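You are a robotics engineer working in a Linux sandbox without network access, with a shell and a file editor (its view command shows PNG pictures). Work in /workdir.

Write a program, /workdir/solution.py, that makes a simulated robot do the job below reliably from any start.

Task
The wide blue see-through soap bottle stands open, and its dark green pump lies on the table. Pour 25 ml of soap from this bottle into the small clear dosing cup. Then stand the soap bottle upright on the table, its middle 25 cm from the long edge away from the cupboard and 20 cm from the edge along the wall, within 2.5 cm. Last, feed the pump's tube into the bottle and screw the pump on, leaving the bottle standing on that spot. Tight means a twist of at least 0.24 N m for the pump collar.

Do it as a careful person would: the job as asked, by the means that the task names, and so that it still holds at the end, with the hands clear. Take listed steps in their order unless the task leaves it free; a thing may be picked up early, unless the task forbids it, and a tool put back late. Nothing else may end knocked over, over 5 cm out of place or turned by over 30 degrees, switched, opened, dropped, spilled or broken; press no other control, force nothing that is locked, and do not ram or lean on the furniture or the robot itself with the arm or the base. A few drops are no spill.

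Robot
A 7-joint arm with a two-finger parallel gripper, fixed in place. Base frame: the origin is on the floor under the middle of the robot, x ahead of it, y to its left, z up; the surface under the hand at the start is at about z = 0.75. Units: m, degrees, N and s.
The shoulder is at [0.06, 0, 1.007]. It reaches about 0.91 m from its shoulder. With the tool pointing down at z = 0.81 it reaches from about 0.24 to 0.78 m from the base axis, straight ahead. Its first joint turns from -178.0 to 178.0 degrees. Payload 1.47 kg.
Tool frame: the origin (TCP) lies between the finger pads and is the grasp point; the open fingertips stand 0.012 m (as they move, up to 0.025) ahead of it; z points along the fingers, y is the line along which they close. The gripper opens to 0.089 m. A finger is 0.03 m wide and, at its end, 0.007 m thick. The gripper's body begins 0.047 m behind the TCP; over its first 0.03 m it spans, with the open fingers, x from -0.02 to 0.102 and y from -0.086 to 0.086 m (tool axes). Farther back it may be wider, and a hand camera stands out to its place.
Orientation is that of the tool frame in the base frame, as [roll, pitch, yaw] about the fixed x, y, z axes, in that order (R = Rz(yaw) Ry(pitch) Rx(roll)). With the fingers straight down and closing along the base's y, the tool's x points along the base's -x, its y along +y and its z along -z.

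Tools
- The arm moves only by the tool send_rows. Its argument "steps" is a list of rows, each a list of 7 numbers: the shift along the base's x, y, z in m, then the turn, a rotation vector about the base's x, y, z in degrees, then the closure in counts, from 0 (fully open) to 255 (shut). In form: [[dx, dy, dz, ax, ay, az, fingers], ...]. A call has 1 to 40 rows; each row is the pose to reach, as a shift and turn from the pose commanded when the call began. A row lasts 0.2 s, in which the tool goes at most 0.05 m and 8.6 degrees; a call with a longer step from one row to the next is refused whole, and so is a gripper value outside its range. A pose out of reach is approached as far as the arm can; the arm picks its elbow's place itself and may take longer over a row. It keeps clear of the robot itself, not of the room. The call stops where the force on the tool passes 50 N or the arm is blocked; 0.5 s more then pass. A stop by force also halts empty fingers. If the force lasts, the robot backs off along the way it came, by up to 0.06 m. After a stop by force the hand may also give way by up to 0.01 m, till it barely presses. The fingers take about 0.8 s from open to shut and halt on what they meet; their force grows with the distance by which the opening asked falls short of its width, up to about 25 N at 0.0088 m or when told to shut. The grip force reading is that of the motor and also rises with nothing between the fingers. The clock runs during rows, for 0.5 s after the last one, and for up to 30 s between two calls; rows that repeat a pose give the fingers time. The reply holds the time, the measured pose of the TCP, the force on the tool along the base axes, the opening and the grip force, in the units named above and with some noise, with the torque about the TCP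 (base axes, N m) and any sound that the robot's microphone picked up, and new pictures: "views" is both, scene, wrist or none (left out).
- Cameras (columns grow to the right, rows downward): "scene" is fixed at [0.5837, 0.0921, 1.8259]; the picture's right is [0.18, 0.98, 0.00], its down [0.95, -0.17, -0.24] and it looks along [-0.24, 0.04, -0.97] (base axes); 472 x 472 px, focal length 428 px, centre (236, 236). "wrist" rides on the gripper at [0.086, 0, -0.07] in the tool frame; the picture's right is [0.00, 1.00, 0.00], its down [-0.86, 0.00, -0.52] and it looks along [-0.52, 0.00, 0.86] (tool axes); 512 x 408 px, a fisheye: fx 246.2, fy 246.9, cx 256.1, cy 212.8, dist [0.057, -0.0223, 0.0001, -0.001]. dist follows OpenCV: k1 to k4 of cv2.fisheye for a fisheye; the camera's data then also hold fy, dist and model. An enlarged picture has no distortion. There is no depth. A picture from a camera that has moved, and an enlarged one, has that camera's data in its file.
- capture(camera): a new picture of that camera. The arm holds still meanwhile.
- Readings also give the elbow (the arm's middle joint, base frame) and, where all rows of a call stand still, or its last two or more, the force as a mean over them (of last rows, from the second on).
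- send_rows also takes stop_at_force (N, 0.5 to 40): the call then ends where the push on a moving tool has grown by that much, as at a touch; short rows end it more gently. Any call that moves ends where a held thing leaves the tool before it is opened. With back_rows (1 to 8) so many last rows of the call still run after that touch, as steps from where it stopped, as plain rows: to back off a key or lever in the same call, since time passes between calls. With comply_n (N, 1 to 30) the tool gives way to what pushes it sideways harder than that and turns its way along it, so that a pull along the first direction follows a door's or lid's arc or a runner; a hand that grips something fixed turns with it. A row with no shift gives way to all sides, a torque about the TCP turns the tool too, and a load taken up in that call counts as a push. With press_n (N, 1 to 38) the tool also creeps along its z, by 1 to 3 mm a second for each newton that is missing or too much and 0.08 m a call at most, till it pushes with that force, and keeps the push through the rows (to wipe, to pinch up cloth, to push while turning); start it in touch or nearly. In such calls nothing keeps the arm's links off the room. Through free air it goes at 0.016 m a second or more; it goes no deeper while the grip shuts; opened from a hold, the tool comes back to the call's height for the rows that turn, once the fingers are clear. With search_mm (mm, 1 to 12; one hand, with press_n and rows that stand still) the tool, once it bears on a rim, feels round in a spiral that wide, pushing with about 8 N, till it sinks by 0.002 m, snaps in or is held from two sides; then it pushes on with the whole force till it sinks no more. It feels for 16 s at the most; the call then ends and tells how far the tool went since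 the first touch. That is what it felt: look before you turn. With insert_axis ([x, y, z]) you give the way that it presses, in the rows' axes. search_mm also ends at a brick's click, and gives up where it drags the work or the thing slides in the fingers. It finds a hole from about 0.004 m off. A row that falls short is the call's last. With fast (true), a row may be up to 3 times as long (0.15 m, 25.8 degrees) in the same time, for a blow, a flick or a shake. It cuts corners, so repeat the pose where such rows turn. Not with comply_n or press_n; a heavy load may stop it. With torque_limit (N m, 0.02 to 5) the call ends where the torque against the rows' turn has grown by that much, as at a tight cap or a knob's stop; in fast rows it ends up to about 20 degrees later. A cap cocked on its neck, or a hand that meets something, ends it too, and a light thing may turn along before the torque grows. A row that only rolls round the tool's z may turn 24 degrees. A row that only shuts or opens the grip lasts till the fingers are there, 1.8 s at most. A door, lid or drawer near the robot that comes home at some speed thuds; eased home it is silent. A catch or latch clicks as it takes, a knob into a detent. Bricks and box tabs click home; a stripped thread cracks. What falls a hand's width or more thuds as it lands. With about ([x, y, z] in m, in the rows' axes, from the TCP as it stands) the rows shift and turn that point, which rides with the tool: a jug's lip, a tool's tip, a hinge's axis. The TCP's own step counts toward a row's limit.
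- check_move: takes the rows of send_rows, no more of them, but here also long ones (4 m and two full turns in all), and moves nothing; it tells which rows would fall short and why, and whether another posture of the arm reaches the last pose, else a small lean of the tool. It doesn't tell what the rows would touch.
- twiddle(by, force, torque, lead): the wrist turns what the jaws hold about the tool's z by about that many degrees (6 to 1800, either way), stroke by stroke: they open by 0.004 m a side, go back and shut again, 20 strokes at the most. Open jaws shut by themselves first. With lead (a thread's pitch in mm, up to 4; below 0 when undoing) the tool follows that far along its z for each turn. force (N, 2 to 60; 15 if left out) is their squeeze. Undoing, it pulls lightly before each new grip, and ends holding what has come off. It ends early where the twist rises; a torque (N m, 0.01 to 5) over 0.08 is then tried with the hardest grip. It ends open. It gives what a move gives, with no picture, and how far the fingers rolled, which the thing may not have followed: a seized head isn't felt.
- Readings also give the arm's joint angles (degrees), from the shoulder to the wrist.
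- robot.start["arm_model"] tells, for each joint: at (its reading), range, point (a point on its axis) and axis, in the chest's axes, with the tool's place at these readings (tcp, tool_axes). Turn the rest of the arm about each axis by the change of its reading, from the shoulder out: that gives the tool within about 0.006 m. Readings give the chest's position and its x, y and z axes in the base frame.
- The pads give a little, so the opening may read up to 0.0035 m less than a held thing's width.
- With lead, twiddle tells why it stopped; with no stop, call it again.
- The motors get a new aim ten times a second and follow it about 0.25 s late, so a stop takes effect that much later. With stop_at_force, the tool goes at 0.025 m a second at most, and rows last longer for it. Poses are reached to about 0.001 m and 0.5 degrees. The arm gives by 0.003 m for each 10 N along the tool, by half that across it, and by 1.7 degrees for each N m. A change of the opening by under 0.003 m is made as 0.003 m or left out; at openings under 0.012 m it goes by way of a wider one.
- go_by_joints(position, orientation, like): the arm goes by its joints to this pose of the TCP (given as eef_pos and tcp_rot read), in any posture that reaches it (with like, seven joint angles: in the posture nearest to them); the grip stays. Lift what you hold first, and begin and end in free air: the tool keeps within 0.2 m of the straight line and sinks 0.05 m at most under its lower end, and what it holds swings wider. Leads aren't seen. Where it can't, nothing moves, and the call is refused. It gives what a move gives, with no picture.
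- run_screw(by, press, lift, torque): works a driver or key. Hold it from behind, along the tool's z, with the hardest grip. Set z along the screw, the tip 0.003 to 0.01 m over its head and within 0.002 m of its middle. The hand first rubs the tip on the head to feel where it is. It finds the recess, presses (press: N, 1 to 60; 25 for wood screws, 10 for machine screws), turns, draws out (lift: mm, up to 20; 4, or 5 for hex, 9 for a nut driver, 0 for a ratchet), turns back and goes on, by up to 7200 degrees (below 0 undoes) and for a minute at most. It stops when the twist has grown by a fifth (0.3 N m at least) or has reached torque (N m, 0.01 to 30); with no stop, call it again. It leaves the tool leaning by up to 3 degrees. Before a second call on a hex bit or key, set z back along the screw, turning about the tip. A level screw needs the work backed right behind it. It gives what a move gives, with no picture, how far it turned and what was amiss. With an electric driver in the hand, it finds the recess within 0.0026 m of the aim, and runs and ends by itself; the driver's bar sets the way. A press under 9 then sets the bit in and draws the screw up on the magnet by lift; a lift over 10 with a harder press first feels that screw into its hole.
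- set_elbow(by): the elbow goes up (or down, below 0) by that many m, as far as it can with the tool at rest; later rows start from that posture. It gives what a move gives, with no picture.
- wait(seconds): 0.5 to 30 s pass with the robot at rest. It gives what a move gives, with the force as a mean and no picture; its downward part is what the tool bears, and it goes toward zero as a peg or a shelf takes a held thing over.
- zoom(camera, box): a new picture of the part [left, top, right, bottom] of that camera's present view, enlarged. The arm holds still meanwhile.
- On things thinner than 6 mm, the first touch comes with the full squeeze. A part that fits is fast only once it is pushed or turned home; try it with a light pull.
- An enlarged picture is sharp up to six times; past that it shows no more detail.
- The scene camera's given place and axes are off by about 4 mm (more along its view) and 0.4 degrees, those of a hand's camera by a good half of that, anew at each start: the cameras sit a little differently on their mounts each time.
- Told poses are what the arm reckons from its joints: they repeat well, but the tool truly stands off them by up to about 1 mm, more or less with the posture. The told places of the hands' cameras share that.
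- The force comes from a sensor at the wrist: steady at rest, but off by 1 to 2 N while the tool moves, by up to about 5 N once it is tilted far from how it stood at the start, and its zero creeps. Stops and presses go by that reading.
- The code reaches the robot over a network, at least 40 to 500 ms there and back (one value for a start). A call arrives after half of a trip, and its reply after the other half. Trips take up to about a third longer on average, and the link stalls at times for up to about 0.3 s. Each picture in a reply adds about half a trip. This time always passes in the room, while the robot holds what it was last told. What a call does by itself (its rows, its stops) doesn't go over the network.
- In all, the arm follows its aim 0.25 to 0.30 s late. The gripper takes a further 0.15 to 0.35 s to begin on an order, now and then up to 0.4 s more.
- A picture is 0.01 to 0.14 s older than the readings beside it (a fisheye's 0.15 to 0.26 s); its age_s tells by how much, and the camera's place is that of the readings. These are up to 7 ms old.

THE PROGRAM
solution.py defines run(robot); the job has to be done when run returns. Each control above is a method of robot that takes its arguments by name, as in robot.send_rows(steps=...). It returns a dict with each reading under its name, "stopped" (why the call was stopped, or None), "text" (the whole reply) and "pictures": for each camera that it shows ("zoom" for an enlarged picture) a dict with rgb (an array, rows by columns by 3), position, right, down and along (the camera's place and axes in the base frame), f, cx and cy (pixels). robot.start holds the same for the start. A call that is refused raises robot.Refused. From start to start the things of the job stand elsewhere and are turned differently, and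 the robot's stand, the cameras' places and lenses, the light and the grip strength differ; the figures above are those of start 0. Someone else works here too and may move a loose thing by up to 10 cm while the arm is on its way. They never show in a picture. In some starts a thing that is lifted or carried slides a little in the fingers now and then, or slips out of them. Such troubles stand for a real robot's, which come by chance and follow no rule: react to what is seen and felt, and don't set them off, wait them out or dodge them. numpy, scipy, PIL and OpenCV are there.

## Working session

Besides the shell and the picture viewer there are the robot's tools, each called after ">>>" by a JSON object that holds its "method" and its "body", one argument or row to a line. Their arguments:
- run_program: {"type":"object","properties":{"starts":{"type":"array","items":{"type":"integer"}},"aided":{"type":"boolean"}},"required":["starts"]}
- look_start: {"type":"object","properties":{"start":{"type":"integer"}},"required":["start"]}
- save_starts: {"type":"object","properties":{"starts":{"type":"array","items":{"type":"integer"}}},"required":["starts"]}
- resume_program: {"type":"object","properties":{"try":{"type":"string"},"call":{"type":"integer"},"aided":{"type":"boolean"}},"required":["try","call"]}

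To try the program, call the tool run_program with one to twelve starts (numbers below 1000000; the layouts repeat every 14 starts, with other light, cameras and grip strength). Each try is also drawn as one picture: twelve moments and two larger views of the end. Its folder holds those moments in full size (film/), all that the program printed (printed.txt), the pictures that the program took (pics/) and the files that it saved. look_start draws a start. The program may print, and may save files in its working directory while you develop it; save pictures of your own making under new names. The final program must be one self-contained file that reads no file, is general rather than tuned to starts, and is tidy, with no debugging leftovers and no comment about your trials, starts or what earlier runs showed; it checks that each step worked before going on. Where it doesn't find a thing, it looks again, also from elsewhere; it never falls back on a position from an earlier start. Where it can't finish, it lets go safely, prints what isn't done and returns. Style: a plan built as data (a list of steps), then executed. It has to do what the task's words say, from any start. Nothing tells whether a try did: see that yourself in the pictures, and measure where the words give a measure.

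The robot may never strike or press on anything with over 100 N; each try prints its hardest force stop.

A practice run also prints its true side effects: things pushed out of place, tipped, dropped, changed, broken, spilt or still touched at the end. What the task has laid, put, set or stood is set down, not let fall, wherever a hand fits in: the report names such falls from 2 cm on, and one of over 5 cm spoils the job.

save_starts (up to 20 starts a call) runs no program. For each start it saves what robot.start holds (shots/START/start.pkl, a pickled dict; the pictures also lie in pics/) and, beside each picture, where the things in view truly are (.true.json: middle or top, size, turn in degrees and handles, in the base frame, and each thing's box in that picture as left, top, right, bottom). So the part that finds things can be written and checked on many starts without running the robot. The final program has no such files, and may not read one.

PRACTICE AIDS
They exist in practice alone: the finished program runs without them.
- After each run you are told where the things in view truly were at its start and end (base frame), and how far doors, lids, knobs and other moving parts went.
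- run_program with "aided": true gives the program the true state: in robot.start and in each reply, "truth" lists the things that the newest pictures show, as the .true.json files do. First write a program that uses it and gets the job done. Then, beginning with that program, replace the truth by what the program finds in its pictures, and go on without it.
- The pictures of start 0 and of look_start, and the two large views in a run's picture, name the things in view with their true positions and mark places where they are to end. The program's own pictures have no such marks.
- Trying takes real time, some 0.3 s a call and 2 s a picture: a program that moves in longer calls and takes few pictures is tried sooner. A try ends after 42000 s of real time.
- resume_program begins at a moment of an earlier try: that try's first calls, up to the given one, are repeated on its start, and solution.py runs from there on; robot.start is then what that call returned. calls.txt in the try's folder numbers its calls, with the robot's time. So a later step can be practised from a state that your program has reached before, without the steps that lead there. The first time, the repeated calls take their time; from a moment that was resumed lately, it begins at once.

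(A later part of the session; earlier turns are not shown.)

```bash
cd /workdir && cat dev/src/e2_job.py
```

```text
# ---------------------------------------------------------------- the job

DOSE = 25.0                     # ml
SPOT = (0.25, 0.20)             # from the table's near edge and from its edge at the wall
TUGS = 4                        # rounds of tugs that make the collar tight
FEED_HEIGHTS = (0.138, 0.10, 0.055, 0.031, HEAD.RESTING)        # of the pump's base over the mouth
TRICKLE = 0.45                  # degrees from one look to the next while the soap runs
AFTERFLOW, LAG = 2.2, 1.4       # the ml, and the seconds' worth of its stream, that follow when the bottle is tipped back


class Job(Worker):
    """The steps of the job, and how far it has come."""

    def __init__(self, robot):
        super().__init__(robot)
        self.spot = None
        self.dose, self.dry_tilt = 0.0, 77.0
        self.camera_checked = self.fed = self.screwed = False
        self.seat = None                        # how high the pump was seen to sit over the mouth
        self.tugs, self.press_share = 0, 0.78   # good tugs at the collar; the press for them as a share of the grip

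    @property
    def dosed(self):
        return self.dose > DOSE - 2.5

    def on_spot(self, within):
        return BOTTLE in self.places and np.linalg.norm(self.places[BOTTLE].base[:2] - self.spot) < within

    def free_hand(self):
        if self.held:
            self.set_down(BOTTLE.resting(self.spot) if self.held is BOTTLE and self.dosed else self.first_places[self.held])

    def look_over_table(self):
        self.free_hand()
        self.survey_table()

    def check_camera(self):
        """Sees the cup from three sides: what does not agree is the error in the camera's told place."""
        sides, rows, seen = [], [], []
        for _ in range(3):
            sides.append(self.look_at(self.places[CUP].base + 0.024 * UP, 0.26, sides))
            seen.append(self.confirm(CUP).base - TABLE_Z * UP)
            rows.append(np.hstack([np.eye(3)[:, :2], self.arm.pose.R]))
        solution, squares = np.linalg.lstsq(np.vstack(rows), np.ravel(seen), rcond=None)[:2]
        if squares[0] > 0.004 ** 2:
            raise Trouble("the views of the cup do not agree")
        self.arm.camera_error += solution[2:]
        self.note(CUP, CUP.resting(solution[:2]))
        self.camera_checked = True

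    def measure_spot(self):
        def spot(edges):
            return np.linalg.solve([normal for normal, _ in edges], [offset for _, offset in edges] - np.array(SPOT))

        picture = Edges(self.look_out(*LOOKOUTS[0]))
        edges, scores = zip(*(picture.table_edge(edge, spot(self.edges)) for edge in self.edges))
        if min(scores) < 0.4:
            self.survey = self.edges = None
            raise Trouble("the table's edges do not show clearly")
        self.edges, self.spot = edges, spot(edges)

    def take_bottle(self):
        self.free_hand()
        self.take(BOTTLE)

    def pouring(self, azimuth, tilt):
        """The pose in which the tilted bottle's lip is over the cup, and its foot clear of the table."""
        ahead, cos, sin = heading(azimuth), math.cos(math.radians(tilt)), math.sin(math.radians(tilt))
        height = max(0.076, 0.035 + 0.134 * cos + 0.0225 * sin) + 0.002 * max(0, 60 - tilt)
        cup = self.places[CUP].base
        easier = 0.008 * max(0, 70 - tilt) * (0.5 * heading(bearing(cup)) - cup)     # toward the middle of the arm's reach
        lip = on_table(cup + 0.002 * ahead + easier, height)
        return self.holding(lip + 0.01 * (sin * UP - cos * ahead), cos * UP + sin * ahead, hand_axes(azimuth, BOTTLE.PITCH + tilt))

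    def read_cup(self, confirm=True):
        """Reads how much soap shows in the cup; returns the time of that reading."""
        view = self.arm.close_up(CUP.balls(self.places[CUP]))
        self.dose = CUP.content(self.confirm(CUP, Edges(view)) if confirm else self.places[CUP], view)
        return self.arm.reply["t"]

    def tip(self, azimuth, by, rows):
        """Tips the hand by just so much, and keeps the lip over the cup."""
        here, aim = self.arm.pose, self.pouring(azimuth, self.tilt + by)
        R = turn(heading(azimuth + 90), by) @ here.R
        stopped = self.arm.follow(between(here, Pose(aim.p + (aim.R - R) @ self.grip.base, R), np.arange(1, rows + 1) / rows))
        if stopped:
            raise Trouble(f"the hand did not tip: {stopped}")

    def tip_till_soap_comes(self, azimuth):
        self.read_cup()
        before = self.dose
        while self.dose < before + 1:
            self.check_firm_grip()
            if self.tilt > 104:
                raise Trouble("no soap comes")
            self.tip(azimuth, *((1.3, 5) if before < 6 else (TRICKLE, 1)))
            self.arm.rest(0.5)
            self.read_cup()

    def trickle(self, azimuth):
        """Keeps a thin stream going till the soap in the cup and what will still follow make up the dose."""
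        time, rate = self.read_cup(confirm=False), 0.0
        poured = self.dose
        while poured + AFTERFLOW + LAG * rate < DOSE - 1:
            self.tip(azimuth, TRICKLE, 1)
            before, then = self.dose, time
            time = self.read_cup(confirm=False)
            rate = (rate + (self.dose - before) / (time - then)) / 2
            poured = max(self.dose, poured + 1.5)       # the level shows late while the soap only drips

    def pour(self):
        azimuth = self.reach({a: [self.pouring(a, tilt) for tilt in (40, 55, 70, 85, 100)] for a in range(-180, 180, 15)},
                             ignore=CUP, mind_load=True)
        for tilt in (55, 70, self.dry_tilt):
            self.confirm(CUP)
            self.check_firm_grip()
            self.way_out.insert(0, self.arm.pose)
            self.arm.move(self.pouring(azimuth, tilt), 0.015)
        self.tip_till_soap_comes(azimuth)
        self.dry_tilt = self.tilt - 4
        self.trickle(azimuth)
        self.tip(azimuth, -10, 3)
        self.arm.rest(3.0)
        self.arm.move(self.way_out.pop(0), 0.015)
        self.arm.rest(2.0)
        self.read_cup()
        if not self.dosed:
            raise Trouble(f"only {self.dose:.1f} ml are in the cup")

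    def stand_bottle(self):
        self.set_down(BOTTLE.resting(self.spot))

    def feeding(self, azimuth, height):
        """The pose in which the pump's base is so high over the mouth, its tube in the mouth's middle."""
        R = self.holding(0, -UP, hand_axes(azimuth, 38) @ turn(UP, 180)).R
        bend = np.interp(height, *PUMP.JOINTS.T) * self.grip.side
        return Pose(on_table(self.places[BOTTLE].base, BOTTLE.base_height + height) - R @ (self.grip.base + bend), R)

    def feed_tube(self):
        azimuth = self.reach({a: [shifted(self.feeding(a, 0.15), -0.08 * heading(a)), *(self.feeding(a, h) for h in FEED_HEIGHTS)]
                              for a in range(-180, 180, 15)}, ignore=BOTTLE)
        self.way_out = [self.arm.pose]
        for _ in range(2):
            self.check_firm_grip()
            self.locate_bottle()
            self.arm.move(self.feeding(azimuth, FEED_HEIGHTS[0]), 0.015)
        try:
            self.lower_pump(azimuth)
        except Trouble:
            if self.still_held():
                raise
            print("the pump slipped out of the fingers over the bottle")
        self.let_go(PUMP.opening)
        self.fed, self.seat = True, None
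        self.note_head(HEAD.RESTING)
        back = shifted(self.arm.pose, -0.06 * self.arm.pose.R[:, 2])
        self.way_out = [back, shifted(back, 0.1 * UP)]

    def lower_pump(self, azimuth):
        """Lowers the tube into the bottle in stages, and then the collar onto the neck."""
        for height in FEED_HEIGHTS[1:-1]:
            self.way_out.insert(0, self.arm.pose)
            self.check_firm_grip()
            goal = self.feeding(azimuth, height)
            self.arm.line(goal, 0.01, stop_at_force=3.5)
            if self.arm.pose.p[2] > goal.p[2] + 0.006:
                raise Trouble("the tube caught on the bottle's mouth")
        self.way_out.insert(0, self.arm.pose)
        goal = self.feeding(azimuth, HEAD.RESTING)
        if self.lower(goal) > 0.007:
            self.feel_for_neck()
            if self.lower(Pose(np.r_[self.arm.pose.p[:2], goal.p[2]], goal.R)) > 0.007:
                raise Trouble("the collar does not go over the bottle's neck")

    def feel_for_neck(self):
        """Taps the collar on the neck's rim, in a widening spiral, till it sinks."""
        rim, lift = self.arm.pose.p[2], 0.005 * UP
        self.arm.nudge([-lift / 2])
        for step in np.diff([0.0006 * math.sqrt(i) * heading(137.5 * i) for i in range(30)], axis=0):
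            if self.arm.pose.p[2] < rim - 0.0014:
                return
            self.arm.nudge([lift, lift + step, lift + step, step, step])

    def locate_bottle(self):
        """Confirms the bottle's place, and makes it exact by knowing that it stands on the table."""
        edges = Edges(self.arm.close_up(BOTTLE.balls(self.places[BOTTLE])))
        standing = BOTTLE.resting(self.confirm(BOTTLE, edges).base)
        self.note(BOTTLE, edges.find(BOTTLE, standing, BOTTLE.PLAY_ON_TABLE)[0])

    def note_head(self, height):
        """Notes the pump's head so high over the bottle's mouth."""
        side = self.places[HEAD].side if HEAD in self.places else heading(0)
        self.note(HEAD, Lie(self.places[BOTTLE].base + height * UP, -UP, side))

    def find_bottle(self):
        self.find(BOTTLE)
        if self.fed:
            self.note_head(HEAD.RESTING)
            self.seat = None

    def inspect(self):
        """Looks from the side where the bottle stands and how high the pump sits on it."""
        self.look_at(self.places[HEAD].base, 0.25, pitch=145)
        head = self.sight(HEAD, self.places[HEAD])
        if head is None:
            self.confirm(BOTTLE)
            self.note_head(HEAD.RESTING)
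            head = self.sight(HEAD, self.places[HEAD])
        if head is None:
            self.fed = self.screwed = False
            self.forget(HEAD)
            self.miss(PUMP, self.places[BOTTLE].base)
            raise Trouble("the pump is not on the bottle")
        self.note_closed_bottle(head._replace(side=self.places[HEAD].side))     # the nozzle shows well only from above
        self.seat = head.base[2] - self.places[BOTTLE].base[2]

    def grip_collar(self, sweep):
        """Takes the collar from above, with the nozzle between the fingers and room to turn clockwise."""
        def path(lean):
            head = self.places[HEAD]
            azimuth, at = bearing(head.side) + lean, on_table(head.base, BOTTLE.base_height + 0.014)
            return [Pose(at + 0.08 * UP, hand_axes(azimuth, 90)), *(Pose(at, hand_axes(azimuth - a, 90)) for a in range(0, sweep + 1, 30))]

        seat, self.seat = self.seat, None           # after any trouble here the pump is looked at anew
        self.arm.open_to(PUMP.opening)
        for _ in range(3):
            lean = self.reach({lean: path(lean) for lean in (0, 180)}, ignore=HEAD)
            expected, head = self.places[HEAD], self.sight(HEAD, self.places[HEAD])
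            if head is None:
                raise Trouble("the pump's head is not where it was")
            self.note_closed_bottle(head)
            if angle_between(head.side, expected.side) < 15:
                break
        above, at = path(lean)[:2]
        self.arm.move(above)
        self.way_out = [above]
        if self.arm.line(at, 0.01, stop_at_force=5):
            raise Trouble("the fingers met something on their way to the collar")
        self.arm.shut()
        if abs(self.arm.opening - PUMP.width) > 0.003:
            self.arm.open_to(PUMP.opening)
            raise Trouble("the fingers did not shut on the collar")
        self.seat = seat
        return self.arm.pose

    def note_closed_bottle(self, head):
        self.note(HEAD, head)
        self.note(BOTTLE, BOTTLE.resting(head.base))

    def release_collar(self, gripped):
        """Takes the load off, lets go, and notes where the hand has taken the pump since the pose `gripped`."""
        self.arm.follow([self.arm.pose] * 10, press_n=1)
        head = in_room(in_tool(self.places[HEAD], gripped), self.arm.pose)
        self.arm.open_to(PUMP.opening)
        self.note_closed_bottle(Lie(np.r_[head.base[:2], self.places[HEAD].base[2]], -UP, heading(bearing(head.side))))
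        self.way_out = [shifted(self.arm.pose, 0.08 * UP)]

    def twist(self, press, angles, **options):
        """Presses the collar down, which holds the bottle to the table, and turns it clockwise through the angles."""
        self.arm.follow([self.arm.pose] * 12, press_n=press)
        pose = self.arm.pose
        return self.arm.follow([Pose(pose.p, turn(UP, -a) @ pose.R) for a in angles], press_n=press, **options)

    def screw_pump(self):
        gripped = self.grip_collar(150)
        stopped = self.twist(18, range(10, 151, 10), torque_limit=0.09)
        self.release_collar(gripped)
        if stopped:
            self.screwed, self.seat, self.tugs = True, None, 0

    def ease_collar(self):
        """Turns a collar that has jammed before it is down back again."""
        self.screwed = False
        gripped = self.grip_collar(0)
        self.twist(18, range(-10, -61, -10))
        self.release_collar(gripped)

    def tighten(self):
        """Tugs at the collar in jerks, pressing it down as hard as the grip bears."""
        gripped = self.grip_collar(120)
        if not self.on_spot(0.007):
            self.shift_to_spot()
        top = self.arm.pose.p[2]
        self.twist(self.press_share * self.arm.reply["finger_force"], np.repeat(range(9, 118, 9), 3))
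        self.release_collar(gripped)
        slid = top - self.arm.pose.p[2]
        self.press_share += -0.08 if slid > 0.009 else 0.04 if slid < 0.003 else 0.0
        self.tugs += slid < 0.009
        if self.tugs >= TUGS:
            self.seat = None

    def shift_to_spot(self):
        """Moves the closed bottle by its collar, just clear of the table, back onto its spot."""
        here = self.arm.pose
        there = Pose(np.r_[self.spot, here.p[2]], here.R)
        self.arm.line(shifted(here, 0.003 * UP))
        self.arm.line(shifted(there, 0.003 * UP), 0.01, stop_at_force=5)
        self.arm.line(shifted(self.arm.pose, -0.003 * UP))
```

```bash
cd /workdir && cat dev/src/a_head.py dev/src/b_plan.py dev/src/c_arm.py
```

```text
"""Dose soap into a cup, stand the bottle on its spot, and screw its pump on.

The job is the list PLAN at the end of this file. Each step looks before it acts and checks
what it did. Lengths are in metres, angles in degrees, places in the robot's base frame.
"""
import math
from collections import Counter, defaultdict, namedtuple

import cv2
import numpy as np
from scipy import ndimage
from scipy.spatial.transform import Rotation

UP = np.array([0.0, 0.0, 1.0])
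TABLE_Z = 0.75


class Trouble(Exception):
    """A step did not work; the message says what was seen or felt."""


# ---------------------------------------------------------------- geometry

Pose = namedtuple("Pose", "p R")
Lie = namedtuple("Lie", "base axis side")       # where a thing is, its axis, and a direction across it


def unit(v):
    v = np.asarray(v, float)
    return v / np.linalg.norm(v, axis=-1, keepdims=True)


def turn(axis, degrees):
    return Rotation.from_rotvec(unit(axis) * math.radians(degrees)).as_matrix()


def turn_onto(a, b):
    """The smallest rotation that takes direction a to direction b."""
    return Rotation.align_vectors([unit(b)], [unit(a)])[0].as_matrix()


def angle_between(a, b):
    return math.degrees(math.acos(np.clip(unit(a) @ unit(b), -1, 1)))


def heading(degrees):
    return np.array([math.cos(math.radians(degrees)), math.sin(math.radians(degrees)), 0.0])


def bearing(v):
    return math.degrees(math.atan2(v[1], v[0]))


def wrapped(degrees):
    return (degrees + 180) % 360 - 180


def on_table(xy, height=0.0):
    return np.array([xy[0], xy[1], TABLE_Z + height])


def hand_axes(azimuth, pitch):
    """Tool axes with the fingers toward `azimuth`, `pitch` below level, the camera above or ahead."""
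    ahead, a = heading(azimuth), math.radians(pitch)
    z = ahead * math.cos(a) - UP * math.sin(a)
    x = ahead * math.sin(a) + UP * math.cos(a)
    return np.column_stack([x, np.cross(z, x), z])


def shifted(pose, by):
    return Pose(pose.p + by, pose.R)


def between(a, b, shares):
    spin = Rotation.from_matrix(b.R @ a.R.T).as_rotvec()
    return [Pose(a.p + (b.p - a.p) * s, Rotation.from_rotvec(spin * s).as_matrix() @ a.R) for s in shares]


def in_tool(lie, pose):
    return Lie((lie.base - pose.p) @ pose.R, lie.axis @ pose.R, lie.side @ pose.R)


def in_room(lie, pose):
    return Lie(pose.p + lie.base @ pose.R.T, lie.axis @ pose.R.T, lie.side @ pose.R.T)


def varied(lie, rows):
    """Lies near a given one: rows of a shift, a tilt as a rotation vector, and a roll about the axis."""
    spin = Rotation.from_rotvec(rows[..., 3:6], degrees=True) * Rotation.from_rotvec(rows[..., 6:] * lie.axis, degrees=True)
    return Lie(lie.base + rows[..., :3], spin.apply(lie.axis), spin.apply(lie.side))

# ---------------------------------------------------------------- postures and clearance

WIDEST = 0.0888
MAST = np.array([-0.11, 0.168])      # the post on the robot's stand
MAST_RADIUS = 0.03


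def hand_balls(opening):
    """Balls (x, y, z, radius) in the tool's frame that cover the hand and its camera."""
    pairs = [(0.028, -0.078, 0.038), (0.062, -0.050, 0.028), (opening / 2 + 0.006, -0.002, 0.018)]
    return np.array([[0, 0, -0.125, 0.048], [-0.04, 0, -0.10, 0.025], [0.086, 0, -0.072, 0.026], [0.06, 0, -0.115, 0.022],
                     *([0, side * y, z, radius] for y, z, radius in pairs for side in (-1, 1))])


class Linkage:
    """Forward and inverse kinematics of the arm, for many postures at once."""

    def __init__(self, start):
        model, chest = start["arm_model"], np.array(start["chest position"])
        self.zero, self.limits = np.array(model["at"]), np.array(model["range"])
        self.points, self.axes = np.array(model["point"]) + chest, unit(model["axis"])
        self.tool = Pose(np.array(model["tcp"]) + chest,
                         Rotation.from_matrix(np.array(model["tool_axes"]).T).as_matrix())
        self.shoulder = self.points[1]

    def forward(self, q):
        """Tool places, tool axes, joint places and joint axes of the postures q."""
        q = np.atleast_2d(q)
        R, shift = np.tile(np.eye(3), (len(q), 1, 1)), np.zeros((len(q), 3))
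        points, axes = np.empty((len(q), 7, 3)), np.empty((len(q), 7, 3))
        for i in range(7):
            points[:, i], axes[:, i] = R @ self.points[i] + shift, R @ self.axes[i]
            a = np.radians(q[:, i] - self.zero[i])[:, None, None]
            k = np.cross(np.eye(3), self.axes[i])
            R = R @ (np.eye(3) + np.sin(a) * k + (1 - np.cos(a)) * (k @ k))
            shift = points[:, i] - R @ self.points[i]
        return R @ self.tool.p + shift, R @ self.tool.R, points, axes

    def pose(self, q):
        p, R = self.forward(q)[:2]
        return Pose(p[0], R[0])

    def solve(self, p, R, q, rounds):
        """Postures near q that reach the poses (p, R), and which of them do."""
        for _ in range(rounds):
            here, axes_here, points, axes = self.forward(q)
            spin = Rotation.from_matrix(R @ axes_here.transpose(0, 2, 1)).as_rotvec()
            miss = np.hstack([p - here, 0.3 * spin])
            size = np.linalg.norm(miss, axis=1)
            J = np.concatenate([np.cross(axes, here[:, None] - points), 0.3 * axes], axis=2)
            wish = miss * np.minimum(1, 0.1 / (size + 1e-9))[:, None]
            step = J @ np.linalg.solve(J.transpose(0, 2, 1) @ J + 3e-4 * np.eye(6), wish[..., None])
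            q = np.clip(q + np.degrees(step[..., 0]), *self.limits.T)
        return q, size < 0.001

    def slack(self, q):
        return np.minimum(q - self.limits[:, 0], self.limits[:, 1] - q).min(axis=-1)

    def balls(self, q, tool_balls):
        """Middles and radii of balls that cover the arm (first eight) and the hand."""
        p, R, points, _ = self.forward(q)
        shoulder, upper, elbow, wrist, flange = (points[:, i] for i in (1, 2, 3, 5, 6))
        motor = flange - 0.09 * R[:, :, 2]
        arm = [(shoulder + upper) / 2, elbow, 0.7 * elbow + 0.3 * wrist, 0.45 * elbow + 0.55 * wrist,
               0.2 * elbow + 0.8 * wrist, wrist, motor, flange - 0.03 * R[:, :, 2]]
        hand = p[:, None] + tool_balls[:, :3] @ R.transpose(0, 2, 1)
        radii = np.r_[0.075, 0.09, 0.085, 0.08, 0.065, 0.07, 0.06, 0.048, tool_balls[:, 3]]
        return np.concatenate([np.stack(arm, axis=1), hand], axis=1), radii


class Room:
    """What the arm has to keep clear of: table, wall, mast, clutter and the things of the job."""

    CELL = 0.01
    LOW, HIGH = np.array([0.1, -0.7, TABLE_Z]), np.array([1.1, 0.8, TABLE_Z + 0.4])

    def __init__(self):
        self.wall = (np.array([0.0, 1.0]), 0.52)        # outward normal and offset; cautious till seen
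        self.unseen_top = TABLE_Z + 0.17                # how high things may stand till they are seen
        self.heights, self.clutter = np.inf, None
        self.things = {}                                # thing: balls that cover it

    @classmethod
    def grid(cls, cell):
        x, y = np.meshgrid(*(np.arange(low, high + cell / 2, cell) for low, high in zip(cls.LOW[:2], cls.HIGH[:2])), indexing="ij")
        return np.dstack([x, y, np.full_like(x, TABLE_Z)])

    def set_clutter(self, heights):
        levels = (np.arange(round((self.HIGH[2] - self.LOW[2]) / self.CELL) + 1) - 0.5) * self.CELL
        solid = (levels <= heights[..., None]) & (heights[..., None] > 0)
        solid[0, 0, 0] = True
        self.heights, self.unseen_top = heights, TABLE_Z
        self.clutter = ndimage.distance_transform_edt(~solid) * self.CELL - self.CELL / 2

    def put(self, thing, balls):
        """Makes a thing an obstacle of its own, and no longer part of the clutter."""
        self.things[thing] = balls
        gaps = np.linalg.norm(self.grid(self.CELL)[..., None, :2] - balls[:, :2], axis=-1) - balls[:, 3]
        self.set_clutter(np.where(gaps.min(axis=-1) < 0.018, 0.0, self.heights))

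    def distance(self, X, ignore=None):
        """Distance of the points X from the nearest obstacle."""
        d = np.minimum(X[..., 2] - self.unseen_top, self.wall[1] - X[..., :2] @ self.wall[0])
        d = np.minimum(d, np.linalg.norm(X[..., :2] - MAST, axis=-1) - MAST_RADIUS)
        if self.clutter is not None:
            cells = np.moveaxis((X - self.LOW) / self.CELL, -1, 0)
            d = np.minimum(d, ndimage.map_coordinates(self.clutter, cells, order=1, cval=1.0))
        for thing, balls in self.things.items():
            for ball in balls if thing is not ignore else ():
                d = np.minimum(d, np.linalg.norm(X - ball[:3], axis=-1) - ball[3])
        return d


Choice = namedtuple("Choice", "cost key q")


class Planner:
    """Picks postures for straight moves, and routes through free air between postures."""

    def __init__(self, linkage, room):
        self.linkage, self.room = linkage, room
        self.random = np.random.default_rng(1)

    def clearance(self, q, tool_balls, ignore=None):
        X, radii = self.linkage.balls(q, tool_balls)
        free = (self.room.distance(X, ignore) - radii).min(axis=1)
        shoulder = self.linkage.shoulder
        far, far_radii = X[:, 5:], radii[5:]
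        column = np.hypot(np.linalg.norm(far[..., :2] - shoulder[:2], axis=-1), np.maximum(far[..., 2] - shoulder[2], 0))
        upper_arm = np.linalg.norm(far - X[:, :1], axis=-1)
        return np.minimum(free, (np.minimum(column - 0.06, upper_arm - 0.05) - far_radii).min(axis=1))

    def choices(self, paths, q_now, tool_balls, ignore=None, seeds=24):
        """Ranks the paths ({key: poses}, all equally long) with a posture to begin each in."""
        keys = [key for key in paths for _ in range(seeds)]
        p = np.array([[pose.p for pose in paths[key]] for key in keys])
        R = np.array([[pose.R for pose in paths[key]] for key in keys])
        q = self.random.uniform(-1, 1, (len(keys), 7)) * [25, 25, 15, 35, 130, 80, 170] + [0, 20, 0, 105, 0, 30, 0]
        q[:, 0] += np.degrees(np.arctan2(p[:, 0, 1], p[:, 0, 0] - self.linkage.shoulder[0]))
        q[::seeds] = q_now
        first, good = self.linkage.solve(p[:, 0], R[:, 0], q, 40)
        q, free, slack, effort = first, np.inf, np.inf, 0.0
        for i in range(p.shape[1]):
            before = q
            q, reached = self.linkage.solve(p[:, i], R[:, i], q, 8)
            good &= reached & (np.abs(q - before).max(axis=1) < 45)
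            effort = effort + np.abs(q - before).max(axis=1)
            free = np.minimum(free, self.clearance(q, tool_balls, ignore))
            slack = np.minimum(slack, self.linkage.slack(q))
        good &= (free > 0.002) & (slack > 4)
        cost = (np.maximum(0, 0.04 - free) * 100 + np.maximum(0, 25 - slack) / 8 + np.abs(first[:, 2]) / 50
                + effort / 150 + np.abs(first - q_now) @ [1, 1, 1, 1, 1, 1, 0.4] / 200)
        return [Choice(cost[i], keys[i], first[i]) for i in np.argsort(cost) if good[i]]

    def route(self, q_from, q_to, tool_balls, upright=None):
        """Postures to pass on the way, or None. `upright` is (direction in the tool, greatest tilt)."""
        ends = self.clearance(np.array([q_from, q_to]), tool_balls)
        shares = np.linspace(0, 1, 14)[:, None]
        needed = np.minimum(0.015, ends.min() - 0.004)

        def judge(vias):
            nodes = np.concatenate([np.tile(q_from, (len(vias), 1, 1)), vias, np.tile(q_to, (len(vias), 1, 1))], axis=1)
            legs = np.diff(nodes, axis=1)
            q = (nodes[:, :-1, None] + shares * legs[:, :, None]).reshape(-1, 7)
            free = self.clearance(q, tool_balls).reshape(len(vias), -1)
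            fault = np.maximum(0, needed - free).max(axis=1) * 100
            if upright is not None:
                tilt = np.degrees(np.arccos(np.clip(self.linkage.forward(q)[1][:, 2] @ upright[0], -1, 1)))
                fault += np.maximum(0, tilt.reshape(len(vias), -1) - upright[1]).max(axis=1) / 10
            length = np.linalg.norm(legs * [2, 2, 1, 1.5, 1, 1, 0.5], axis=2).sum(axis=1)
            return 20 * fault + 60 * np.maximum(0, 0.04 - free).mean(axis=1) + length / 200, fault, free.min(axis=1)

        best = q_from + np.array([[1 / 3], [2 / 3]]) * (q_to - q_from)
        cost, fault, free = (value[0] for value in judge(best[None]))
        if fault == 0 and free >= min(0.03, ends.min() - 0.002):
            return [q_to]
        for spread in (30, 30, 20, 20, 12, 12, 8, 8, 4, 4):
            vias = best + self.random.normal(0, 1, (120, 2, 7)) * self.random.uniform(0.2, 1, (120, 1, 1)) * spread
            vias = np.clip(vias, self.linkage.limits[:, 0] + 6, self.linkage.limits[:, 1] - 6)
            costs, faults, _ = judge(vias)
            if costs.min() < cost:
                best, cost, fault = vias[costs.argmin()], costs.min(), faults[costs.argmin()]
        return [*best, q_to] if fault == 0 else None


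# ---------------------------------------------------------------- the robot

class View:
    """A picture with its camera."""

    def __init__(self, picture):
        self.rgb = np.asarray(picture["rgb"], np.float32)
        self.position = np.array(picture["position"], float)
        self.axes = unit([picture["right"], picture["down"], picture["along"]])
        self.focal = np.array([picture["f"], picture.get("fy", picture["f"])])
        self.centre = np.array([picture["cx"], picture["cy"]])
        self.bend = picture["dist"] if picture.get("model") == "fisheye" else None
        self.size = np.array(self.rgb.shape[1::-1])

    def pixels(self, X):
        c = (np.asarray(X) - self.position) @ self.axes.T
        if self.bend is None:
            return self.centre - 0.5 + self.focal * c[..., :2] / np.maximum(c[..., 2:], 1e-6)
        r = np.maximum(np.linalg.norm(c[..., :2], axis=-1, keepdims=True), 1e-9)
        return self.centre - 0.5 + self.focal * c[..., :2] / r * self.bent(np.arctan2(r, c[..., 2:]))

    def bent(self, a):
        return a * np.polyval([*self.bend[::-1], 1], np.minimum(a, 1.4) ** 2)

    def rays(self):
        """The direction in which each pixel looks."""
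        xy = (np.dstack(np.meshgrid(*map(np.arange, self.size))) + 0.5 - self.centre) / self.focal
        if self.bend is None:
            return unit(np.concatenate([xy, np.ones_like(xy[..., :1])], axis=-1)) @ self.axes
        r = np.maximum(np.linalg.norm(xy, axis=-1, keepdims=True), 1e-9)
        angles = np.linspace(0, 1.5, 300)
        a = np.interp(r, self.bent(angles), angles)
        return np.concatenate([xy / r * np.sin(a), np.cos(a)], axis=-1) @ self.axes

    def on_table(self):
        """Where each pixel's ray meets the table's plane."""
        rays = self.rays()
        return self.position + rays * (TABLE_Z - self.position[2]) / np.minimum(rays[..., 2:], -1e-3)

    def sample(self, image, uv, outside=np.nan):
        """Values of an image of this view's size at the pixels uv."""
        flat = np.asarray(uv, np.float32).reshape(-1, 2)
        rows = np.resize(flat, (len(flat) // 1024 + 1, 1024, 2))
        values = cv2.remap(image, rows, None, cv2.INTER_LINEAR, borderValue=(outside,) * 4)
        return values.reshape(-1, *image.shape[2:])[:len(flat)].reshape(*np.shape(uv)[:-1], *image.shape[2:])


class Arm:
    """The robot's controls in terms of poses and postures."""

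    def __init__(self, robot, room):
        self.robot = robot
        self.linkage = Linkage(robot.start)
        self.planner = Planner(self.linkage, room)
        self.closure = 0
        self.reply = robot.start
        self.lens = View(robot.start["pictures"]["wrist"])
        self.mount = Pose((self.lens.position - self.pose.p) @ self.pose.R, self.lens.axes @ self.pose.R)
        self.camera_error = np.zeros(3)         # how far the hand's camera sits from its told place

    @property
    def pose(self):
        return Pose(np.array(self.reply["eef_pos"]), Rotation.from_euler("xyz", self.reply["tcp_rot"], degrees=True).as_matrix())

    @property
    def q(self):
        return np.array(self.reply["joint angles"])

    @property
    def opening(self):
        return self.reply["grip_width"]

    def call(self, control, **arguments):
        reply = getattr(self.robot, control)(**arguments)
        if "eef_pos" in reply:
            self.reply = reply
        return reply

    def follow(self, poses, **options):
        """Goes through the poses, a row each; returns why it stopped early, or None."""
        for i in range(0, len(poses), 40):
            here = self.pose
            rows = [[*(pose.p - here.p).tolist(), *Rotation.from_matrix(pose.R @ here.R.T).as_rotvec(degrees=True).tolist(),
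                     self.closure] for pose in poses[i:i + 40]]
            stopped = self.call("send_rows", steps=rows, **options)["stopped"]
            if stopped:
                return stopped
        return None

    def nudge(self, shifts):
        """Shifts the commanded pose, a row for each shift."""
        self.call("send_rows", steps=[[*shift.tolist(), 0, 0, 0, self.closure] for shift in shifts])

    def line(self, goal, stride=0.03, **options):
        """Goes straight to a pose, easing in and out."""
        here = self.pose
        spin = math.degrees(Rotation.from_matrix(goal.R @ here.R.T).magnitude())
        count = math.ceil(1.5 * max(np.linalg.norm(goal.p - here.p) / stride, spin / 6, 0.1))
        s = np.arange(1, count + 1) / count
        return self.follow(between(here, goal, s * s * (3 - 2 * s)), **options)

    def move(self, goal, stride=0.03):
        """A straight move that nothing may stop."""
        stopped = self.line(goal, stride)
        if stopped or np.linalg.norm(self.pose.p - goal.p) > 0.006:
            raise Trouble(f"a move did not arrive: {stopped}")

    def travel(self, q_goal, tool_balls, upright=None):
        """Goes through free air to a posture; returns whether it got there."""
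        route = self.planner.route(self.q, q_goal, tool_balls, upright)
        if route is None:
            return False
        for q_from, q_to in zip([self.q, *route], route):
            hops = math.ceil(max(np.abs((q_to - q_from) / [50, 40, 50, 50, 50, 50, 120]).max(), 0.01))
            for i in range(1, hops + 1):
                if not self.hop(q_from + (q_to - q_from) * i / hops):
                    return False
        return True

    def hop(self, q):
        pose = self.linkage.pose(q)
        try:
            reply = self.call("go_by_joints", position=pose.p.tolist(), like=q.tolist(),
                              orientation=Rotation.from_matrix(pose.R).as_euler("xyz", degrees=True).tolist())
        except self.robot.Refused:
            return False
        if reply["stopped"]:
            raise Trouble(f"a move did not arrive: {reply['stopped']}")
        return True

    def open_to(self, width):
        self.closure = int(round(255 * (1 - min(width, WIDEST) / WIDEST)))
        self.call("send_rows", steps=[[0, 0, 0, 0, 0, 0, self.closure]])

    def shut(self):
        self.open_to(0.0)

    def rest(self, seconds):
        self.call("wait", seconds=seconds)

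    def overview(self):
        return View(self.call("capture", camera="scene")["pictures"]["scene"])

    def picture(self):
        return self.corrected(self.call("capture", camera="wrist")["pictures"]["wrist"])

    def close_up(self, balls):
        """An enlarged picture from the hand's camera that takes in these balls."""
        pose, lens = self.pose, self.lens
        lens.position, lens.axes = pose.p + pose.R @ self.mount.p, self.mount.R @ pose.R.T
        middles = lens.pixels(balls[:, :3])
        radii = lens.focal[0] * np.arctan((balls[:, 3:] + 0.008) / np.linalg.norm(balls[:, :3] - lens.position, axis=1, keepdims=True))
        low, high = (middles - radii).min(axis=0), (middles + radii).max(axis=0)
        half = np.clip((high - low).max() / 2, 42, 190)
        u, v = np.clip((low + high) / 2, half, lens.size - half)
        box = [int(u - half), int(v - half), int(u + half), int(v + half)]
        return self.corrected(self.call("zoom", camera="wrist", box=box)["pictures"]["zoom"])

    def corrected(self, picture):
        view = View(picture)
        view.position -= self.pose.R @ self.camera_error
        return view
```

```bash
cd /workdir && cat dev/src/e1_hand.py dev/src/f_plan.py dev/xdebug.py
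```

```text
# ---------------------------------------------------------------- finding and handling things

# Places (x, y) of the hand, with its azimuth and pitch, from which all of the table shows.
LOOKOUTS = [(0.29, 0.38, 180, 90), (0.29, 0.10, 180, 90), (0.29, -0.20, 180, 90),
            (0.40, -0.25, 0, 60), (0.42, 0.08, 0, 60), (0.40, 0.38, 0, 60),
            (0.62, 0.38, 0, 60), (0.70, 0.10, 0, 60), (0.66, -0.20, 0, 60)]


class Worker:
    """Keeps track of the things on the table and in the hand, and moves among them."""

    def __init__(self, robot):
        self.room = Room()
        self.arm = Arm(robot, self.room)
        self.survey = self.edges = None
        self.surveys = 0
        self.places = {}                # thing: how it rests
        self.missing = {}               # thing: where it was last
        self.held = self.grip = None    # the thing in the hand, and how it lies in the tool's frame
        self.first_places = {}          # thing: how it rested when it was first picked up
        self.way_out = []               # poses that lead from the work back to free air
        self.side, self.shunned = 0, [] # the side last worked from, and those from which this step has failed

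    @property
    def tilt(self):
        return angle_between(self.arm.pose.R @ self.grip.axis, UP)

    @property
    def loose(self):
        return self.held is not None and self.held.is_loose(self.grip)

    def reach(self, paths, ignore=None, mind_load=False, handicaps=None):
        """Goes to the beginning of the best of the paths, {angle: poses}, and returns its angle."""
        def cost(choice):
            failures = sum(abs(wrapped(choice.key - side)) < 50 for side in self.shunned)
            return choice.cost + 3 * failures + (handicaps[choice.key] if handicaps else 0)

        hand = hand_balls(self.held.opening if self.held else self.arm.opening)
        balls = np.vstack([hand, self.held.balls(self.grip)]) if self.held else hand
        upright = (self.grip.axis, max(45, self.tilt + 2)) if self.held is BOTTLE else None
        choices = self.arm.planner.choices(paths, self.arm.q, balls if mind_load else hand, ignore)
        for choice in sorted(choices, key=cost)[:8]:
            if self.arm.travel(choice.q, balls, upright):
                self.side = choice.key
                return choice.key
        raise Trouble("the arm finds no free way there")

    def look_at(self, point, distance, avoid=(), pitch=68):
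        """Aims the hand's camera at a point from a side not yet used, and returns that side."""
        sight = self.arm.mount.p + distance * unit([-0.28, 0, 0.96])
        axes = {a: hand_axes(a, pitch) for a in range(-180, 180, 30) if all(abs(wrapped(a - used)) >= 60 for used in avoid)}
        return self.reach({a: [Pose(point - R @ sight, R)] for a, R in axes.items()}, mind_load=True)

    def look_out(self, x, y, azimuth, pitch):
        """A picture from about that lookout, a little elsewhere with each new survey."""
        aside = 0.025 * heading(110 * self.surveys) * (self.surveys > 1)
        self.reach({lean: [Pose(on_table((x, y), 0.39) + aside, hand_axes(azimuth + lean, pitch))] for lean in (-10, 0, 10)})
        return self.arm.picture()

    def survey_table(self):
        self.surveys += 1
        views = []
        for lookout in LOOKOUTS:
            views.append(self.look_out(*lookout))
            if lookout in LOOKOUTS[0:3:2]:
                views.append(self.arm.overview())
        self.survey = Survey(views, self.edges)
        self.edges, self.missing, self.room.things = self.survey.edges, {}, {}
        self.room.wall = self.edges[1]
        self.room.set_clutter(np.minimum(self.survey.heights(), self.room.heights))
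        for thing, lie in self.places.items():
            self.note(thing, lie)

    def search_about(self, point):
        """A survey of the table round a point, seen from two sides and from above."""
        sides, views = [], []
        for _ in range(2):
            sides.append(self.look_at(on_table(point), 0.42, sides))
            views += [self.arm.picture(), self.arm.overview()]
        return Survey(views, self.edges, hand_full=self.held is not None)

    def find(self, thing):
        last = self.missing.pop(thing, None)
        survey = self.survey if last is None else self.search_about(last)
        for guess in survey.candidates(thing, last):
            try:
                self.look_at(thing.balls(guess)[:, :3].mean(axis=0), 0.3)
            except Trouble:
                continue
            lie = self.sight(thing, guess)
            if lie is not None:
                return self.note(thing, lie)
        self.survey = None
        raise Trouble(f"the {thing.name} is nowhere to be seen")

    def sight(self, thing, guess, edges=None):
        """How a thing lies near a guess, by a close look, or None if it is not there."""
        edges = edges or Edges(self.arm.close_up(thing.balls(guess)))
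        if thing is self.held:
            for play in (thing.play_in_hand, thing.FINE_PLAY):
                lie, score = edges.find(thing, guess, play, self.arm.pose)
                guess = lie._replace(side=guess.side)
        else:
            lie, score = edges.find(thing, guess, thing.play)
            guess = thing.settled(lie)
        return guess if score > thing.good_fit else None

    def note(self, thing, lie):
        self.places[thing] = lie
        self.room.put(thing, thing.balls(lie))

    def forget(self, thing):
        self.places.pop(thing, None)
        self.room.things.pop(thing, None)

    def miss(self, thing, point):
        """Notes that a thing is somewhere about a point, and keeps the arm off all that part of the table."""
        self.forget(thing)
        self.missing[thing] = point
        self.room.things[thing] = np.array([[*on_table(point, thing.base_height - 0.08), 0.15]])

    def confirm(self, thing, edges=None):
        """Looks whether a thing still rests where it did, and returns its exact lie."""
        lie = self.sight(thing, self.places[thing], edges)
        if lie is None:
            self.miss(thing, self.places[thing].base)
            raise Trouble(f"the {thing.name} is not where it was")
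        self.note(thing, lie)
        return lie

    def check_grip(self):
        """Looks how the held thing lies in the fingers, for it may have slid."""
        lie = self.sight(self.held, in_room(self.grip, self.arm.pose))
        if lie is None or not self.still_held():
            raise Trouble(f"the {self.held.name} does not show in the fingers")
        self.grip = in_tool(lie, self.arm.pose)

    def check_firm_grip(self):
        self.check_grip()
        if self.loose:
            raise Trouble(f"the {self.held.name} has slid in the fingers")

    def holding(self, base, axis, R):
        """The pose, with axes near R, that brings the held thing's base and axis there."""
        R = turn_onto(R @ self.grip.axis, axis) @ R
        return Pose(base - R @ self.grip.base, R)

    def take(self, thing):
        def path(angle):
            return thing.way_in(thing.grasp(self.places[thing], angle))

        self.arm.open_to(thing.opening)
        angle = self.reach({angle: path(angle) for angle in thing.grasps}, ignore=thing, handicaps=thing.grasps)
        for stage in (1, 2, 3):
            if stage < 3:
                self.confirm(thing)
            self.way_out = path(angle)[stage - 1::-1]
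            self.arm.move(path(angle)[stage], 0.015)
        lie = self.confirm(thing)
        if np.linalg.norm(path(angle)[-1].p - self.arm.pose.p) > 0.007:
            raise Trouble(f"the {thing.name} is not between the fingers")
        self.arm.shut()
        if abs(self.arm.opening - thing.width) > 0.004:
            self.arm.open_to(thing.opening)
            raise Trouble(f"the fingers did not shut on the {thing.name} as they should")
        self.held, self.grip = thing, in_tool(lie, self.arm.pose)
        self.first_places.setdefault(thing, thing.resting(lie.base, bearing(lie.axis)))
        self.forget(thing)
        self.way_out = []
        self.arm.move(shifted(self.arm.pose, 0.07 * UP), 0.015)
        self.check_grip()

    def lower(self, pose, force=3.5):
        """Goes down toward a pose, and a little past it, till something bears; returns how far above it."""
        for _ in range(3):
            before = self.arm.pose.p[2]
            self.arm.line(shifted(pose, -0.012 * UP), 0.01, stop_at_force=force)
            above = self.arm.pose.p[2] - pose.p[2]
            if above < 0.004 or before - self.arm.pose.p[2] < 0.002 or not self.still_held():
                break
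        return above

    def set_down(self, lie):
        """Sets the held thing down to rest as `lie`, and lets go of it."""
        def path(angle):
            down = self.holding(lie.base, lie.axis, thing.grasp(lie, angle).R)
            return [shifted(down, 0.07 * UP), *thing.way_in(down)[::-1]]

        thing = self.held
        angle = self.reach({angle: path(angle) for angle in thing.grasps})
        self.check_grip()
        above, down = path(angle)[:2]
        self.way_out = [above]
        self.arm.move(shifted(down, 0.045 * UP))
        if not -0.011 < self.lower(down) < 0.012:
            raise Trouble(f"the {thing.name} did not meet the table where it should")
        self.let_go(thing.opening)
        self.note(thing, lie)
        self.way_out = thing.way_in(self.arm.pose)[-2::-1]
        self.withdraw()
        self.confirm(thing)

    def let_go(self, opening):
        self.arm.open_to(opening)
        self.held = self.grip = None

    def still_held(self):
        return self.held is None or self.arm.opening > self.held.width - 0.006

    def withdraw(self):
        """Backs out of the work into free air."""
        while self.way_out:
            self.arm.line(self.way_out.pop(0), 0.02)

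    def recover(self):
        """After trouble: notices a thing that has left the fingers, and backs out."""
        self.arm.rest(1.0)
        if not self.still_held():
            print(f"the {self.held.name} slipped out of the fingers")
            self.miss(self.held, in_room(self.grip, self.arm.pose).base)
            self.let_go(WIDEST)
        self.withdraw()


# ---------------------------------------------------------------- the plan

Step = namedtuple("Step", "title act due tries")

# The first step that is due is done next, so a step is done again if its result is lost.
PLAN = [
    Step("set down what has slid in the fingers", Job.free_hand, lambda job: job.loose, 8),
    Step("look over the table", Job.look_over_table, lambda job: job.survey is None, 8),
    Step("find the dosing cup", lambda job: job.find(CUP), lambda job: not job.dosed and CUP not in job.places, 6),
    Step("check the hand's camera", Job.check_camera, lambda job: not job.camera_checked, 4),
    Step("measure out the bottle's spot", Job.measure_spot, lambda job: job.spot is None, 3),
    Step("find the soap bottle", Job.find_bottle, lambda job: job.held is not BOTTLE and BOTTLE not in job.places, 8),
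    Step("pick up the bottle", Job.take_bottle,
         lambda job: job.held is not BOTTLE and not job.fed and not (job.dosed and job.on_spot(0.012)), 8),
    Step("pour the dose into the cup", Job.pour, lambda job: not job.dosed, 6),
    Step("stand the bottle on its spot", Job.stand_bottle, lambda job: job.held is BOTTLE, 6),
    Step("find the pump", lambda job: job.find(PUMP), lambda job: not job.fed and job.held is None and PUMP not in job.places, 8),
    Step("pick up the pump", lambda job: job.take(PUMP), lambda job: not job.fed and job.held is None, 8),
    Step("feed the tube into the bottle", Job.feed_tube, lambda job: not job.fed, 8),
    Step("see how the pump sits", Job.inspect, lambda job: job.seat is None, 14),
    Step("ease the jammed collar", Job.ease_collar, lambda job: job.screwed and job.seat > (HEAD.SEATED + HEAD.RESTING) / 2, 3),
    Step("screw the pump down", Job.screw_pump, lambda job: not job.screwed, 14),
    Step("tighten the collar on the spot", Job.tighten, lambda job: job.tugs < TUGS or not job.on_spot(0.012), 12),
]


def attempt(job, title, act, refusal):
    """Does a step and backs out of it; returns whether it worked."""
    try:
        act(job)
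        job.withdraw()
        return True
    except (Trouble, refusal) as trouble:
        print(f"{title}: {trouble}")
        job.recover()
        return False


def run(robot):
    job, tries, failed_sides = Job(robot), Counter(), defaultdict(list)
    while step := next((step for step in PLAN if step.due(job)), None):
        tries[step.title] += 1
        job.shunned = failed_sides[step.title]
        if tries[step.title] > step.tries:
            attempt(job, "let go", Job.free_hand, robot.Refused)
            print("Not done:", "; ".join(step.title for step in PLAN if step.due(job)))
            return
        if not attempt(job, step.title, step.act, robot.Refused):
            job.shunned.append(job.side)
    print(f"Done, with {job.dose:.1f} ml in the cup.")


# ======== development wrapper (never part of the final program)
import pickle, time, os, glob
import builtins
LAST = [None]
def print(*a):
    if __name__ == '__main__': return builtins.print(*a)
    with open('log.txt', 'a') as f: builtins.print(*a, file=f)
    if not str(a[0]).startswith((' ', '==')) and DEBUG.get('loud'): builtins.print(*a)
np.set_printoptions(precision=4, suppress=True, linewidth=200)
NAMES = {CUP: 'dosing cup', BOTTLE: 'soap pump bottle', PUMP: 'pump swivel', HEAD: 'pump swivel'}
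THINGS = dict(CUP=CUP, BOTTLE=BOTTLE, PUMP=PUMP, HEAD=HEAD)
TRUTH, FITS, J = {}, [], [None]
class Pk(pickle.Pickler):
    def persistent_id(self, o):
        for k, t in THINGS.items():
            if o is t: return k
        if J[0] is not None and o is J[0].arm.robot: return 'robot'
        if type(o).__name__ in ('Job','Room','Arm','Linkage','Planner','View','Survey'):
            if id(o) in self.seen: return ('ref', id(o))
            self.seen[id(o)] = o
            return ('obj', id(o), type(o).__name__, dict(o.__dict__))
        if type(o).__name__ in ('Pose','Lie'): return ('nt', type(o).__name__, list(o))
class Un(pickle.Unpickler):
    def persistent_load(self, k):
        if k == 'robot': return self.robot
        if isinstance(k, str): return THINGS[k]
        if k[0] == 'nt': return globals()[k[1]](*k[2])
        if k[0] == 'ref': return self.seen[k[1]]
        o = self.seen[k[1]] = object.__new__(globals()[k[2]]); o.__dict__.update(k[3]); return o
def save(job, name):
    with open(name, 'wb') as f:
        p = Pk(f); p.seen = {}; p.dump(job)
def say(tag):
    r = J[0].arm.reply
    print(f"   {tag} t {r['t']} p {r['eef_pos']} rot {r['tcp_rot']} F {r.get('mean force', r['force'])} T {r['ft_torque']} w {r['grip_width']} {r['finger_force']} {(r['stopped'] or '')[:90]}")
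_call = Arm.call
def call(self, control, **k):
    r = LAST[0] = _call(self, control, **k)
    for t in r.get('truth', []): TRUTH[t['name']] = t
    if control == 'send_rows' and (r['stopped'] or 'press_n' in k) and DEBUG.get('moves', 1): say(control + str({a: b for a, b in k.items() if a != 'steps'}))
    return r
Arm.call = call
KEPT = [0]
def keep(view, **k):
    KEPT[0] += 1; d = dict(view.__dict__); d['rgb'] = d['rgb'].astype(np.uint8)
    pickle.dump(dict(view=d, pose=list(J[0].arm.pose), truth=dict(TRUTH), t=J[0].arm.reply['t'], cam=J[0].arm.camera_error, **k), open(f'keep_{KEPT[0]:03d}.pkl', 'wb'))
_find = Edges.find
def find(self, thing, guess, *reach):
    t0 = time.process_time(); lie, s = _find(self, thing, guess, *reach); t = TRUTH.get(NAMES[thing]); e = ''
    if t:
        c = lie.base + lie.axis * {CUP: 0.024, BOTTLE: -0.067}.get(thing, 0); e = ((c - np.array(t.get('pivot', t['centre']))) * 1000).round(1)
    pose = J[0].arm.pose; g = in_tool(lie, pose)
    if thing.name in DEBUG.get('keep', ()): keep(self.view, thing=[k for k in THINGS if THINGS[k] is thing][0], guess=list(guess), found=list(lie), held=J[0].held is thing, score=s)
    if DEBUG.get('fits', 1):
        print(f"      fit {thing.name} s {s:.2f} moved {((lie.base - guess.base) * 1000).round(1)} err {e}" + (f" grip {(g.base * 1000).round(1)} th {math.degrees(math.atan2(g.axis[0], g.axis[2])):.1f} y {g.axis[1] * 57:.1f} {g.side.round(1)}" if J[0].held is thing else f" side {bearing(lie.side):.0f} ax {lie.axis.round(2)}" if thing in (PUMP, HEAD) else '') + f" {time.process_time() - t0:.1f}s")
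    return lie, s
Edges.find = find
_feel = Job.feel_for_neck
def feel(self):
    t, p = self.arm.reply['t'], self.arm.pose.p; _feel(self); print(f"tapped {(self.arm.reply['t'] - t) / 1.7:.0f} moved {((self.arm.pose.p - p) * 1000).round(1)} az {self.side} F {self.arm.reply['force']}")
Job.feel_for_neck = feel
_read = Job.read_cup
def read_cup(self, confirm=True):
    r = _read(self, confirm)
    print(f"      dose {self.dose:.1f} t {self.arm.reply['t']} tilt {self.tilt if self.held else 0:.1f}")
    return r
Job.read_cup = read_cup
if DEBUG.get('dry'):
    def dry(job):
        azimuth = job.reach({a: [job.pouring(a, tilt) for tilt in (40, 55, 70, 85, 100)] for a in range(-180, 180, 15)}, ignore=CUP, mind_load=True)
        job.confirm(CUP); job.check_firm_grip(); job.dose = 25
    PLAN[:] = [s._replace(act=dry) if s.title.startswith('pour') else s for s in PLAN]
_attempt = attempt
class Stop(Exception): pass
def attempt(job, title, act, refusal):
    if title == DEBUG.get('stop'): raise Stop
    print(f"== {title} t {job.arm.reply['t']}")
    ok = _attempt(job, title, act, refusal)
    if title.startswith('check the hand'): print('   camera', job.arm.camera_error * 1000)
    if title.startswith(('see how', 'screw', 'tighten', 'ease')) and 'pump collar' in TRUTH:
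        job.arm.picture(); b, c, s = TRUTH['soap pump bottle'], TRUTH['pump collar'], TRUTH['pump swivel']
        print(f"   >> seat {job.seat and round(job.seat * 1000, 1)} rel {wrapped(c['yaw'] - b['yaw'] + 90) - 90:.0f} pivot {s['pivot'][2]} off {((np.array(b['centre'][:2]) - job.spot) * 1000).round(0)} tilt {b['tilt']} {c['tilt']} share {job.press_share:.2f} tugs {job.tugs}")
    if title.startswith('measure') and 'table top' in TRUTH and job.spot is not None: print('   spot err', (job.spot - np.array(TRUTH['table top']['top'][:2]) - [-0.22, 0.425]) * 1000)
    if any(title.startswith(k) for k in DEBUG.get('save', ())):
        job.arm.rest(0.5); sv = job.survey
        save(job, f"state_{job.arm.reply['t']:.1f}.pkl"); print(f"   saved {job.arm.reply['t']:.1f}")
    return ok
_Job, _run = Job, run
def run(robot):
    global Job
    if DEBUG.get('resume'):
        f = glob.glob(f"/workdir/runs/{DEBUG['resume']}/state_{DEBUG.get('state', robot.start['t']):.1f}.pkl") or print('NO STATE', robot.start['t'])
        u = Un(open(f[0], 'rb')); u.robot, u.seen = robot, {}; job = u.load(); job.arm.reply = robot.start
    else:
        job = _Job(robot)
    J[0] = job
    for t in robot.start.get('truth', []): TRUTH[t['name']] = t
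    if 'experiment' in globals() and not DEBUG.get('stop'): return experiment(job)
    class Same:
        def __new__(cls, robot): return job
        free_hand = _Job.free_hand
    Job = Same
    try: _run(robot)
    except Stop:
        if 'experiment' in globals(): experiment(job)
    finally: Job = _Job

def quick(job, tag=''):
    v = job.arm.close_up(CUP.balls(job.places[CUP])); e = Edges(v)
    d = CUP.content(job.confirm(CUP, e), v)
    print(f"      level {d:.2f} t {job.arm.reply['t']} {tag}")
    return d
def empty_cup(job):
    """Turns the cup over, so that the report tells how much was in it."""
    arm, base = job.arm, job.places[CUP].base
    def path(a):
        R = hand_axes(a, 50); g = Pose(base + 0.036 * UP, R)
        return [shifted(g, 0.12 * UP - 0.04 * heading(a)), shifted(g, 0.05 * UP - 0.02 * heading(a)), g, shifted(g, 0.1 * UP)] + [Pose(g.p + 0.14 * UP, R @ turn(UP, r)) for r in (0, 60, 120, 180)]
    arm.open_to(WIDEST)
    a = job.reach({a: path(a) for a in range(-180, 180, 30)}, ignore=CUP)
    P = path(a)
    arm.line(P[1]); arm.line(P[2]); arm.open_to(0.04); say('cup gripped'); arm.line(P[3]); arm.line(P[2]); arm.open_to(WIDEST); arm.line(P[1]); quick(job, 'after lift')
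    arm.line(P[2]); arm.open_to(0.04)
    for p in P[3:]: arm.line(p)
    arm.line(Pose(P[-1].p, turn_onto(P[-1].R @ P[2].R.T @ UP, -UP) @ P[-1].R))
    arm.rest(10); arm.picture()

def disc(c, v):
    red, green, blue = np.moveaxis(np.log(v.rgb + 4), -1, 0); y = (green - blue - 1.1 * (red - green)).astype(np.float32)
    hs = np.arange(0.002, 0.04, 0.0001); a = np.radians(np.arange(0, 360, 4)); out = np.c_[np.cos(a), np.sin(a), 0 * a]
    def ringv(dr): return v.sample(y, v.pixels(c.base + hs[:, None, None] * UP + (0.01765 + 0.127 * hs + dr)[:, None, None] * out), 0.)
    h = hs[(ringv(-0.0004) - ringv(0.0004)).mean(1).argmax()]
    return float(np.interp(h + 0.0004, CUP.LEVELS, CUP.MILLILITRES))
def quick(job, tag='', refit=True):
    v = job.arm.close_up(CUP.balls(job.places[CUP]))
    c = job.confirm(CUP, Edges(v)) if refit else job.places[CUP]
    d = CUP.content(c, v); R = v.axes.T @ job.arm.mount.R
    hand = angle_between(R @ [math.cos(math.radians(35)), 0, -math.sin(math.radians(35))], UP)
    print(f"      level {d:.1f} disc {disc(c, v):.1f} hand {hand:.2f} t {job.arm.reply['t']} {tag}")
    return d
```

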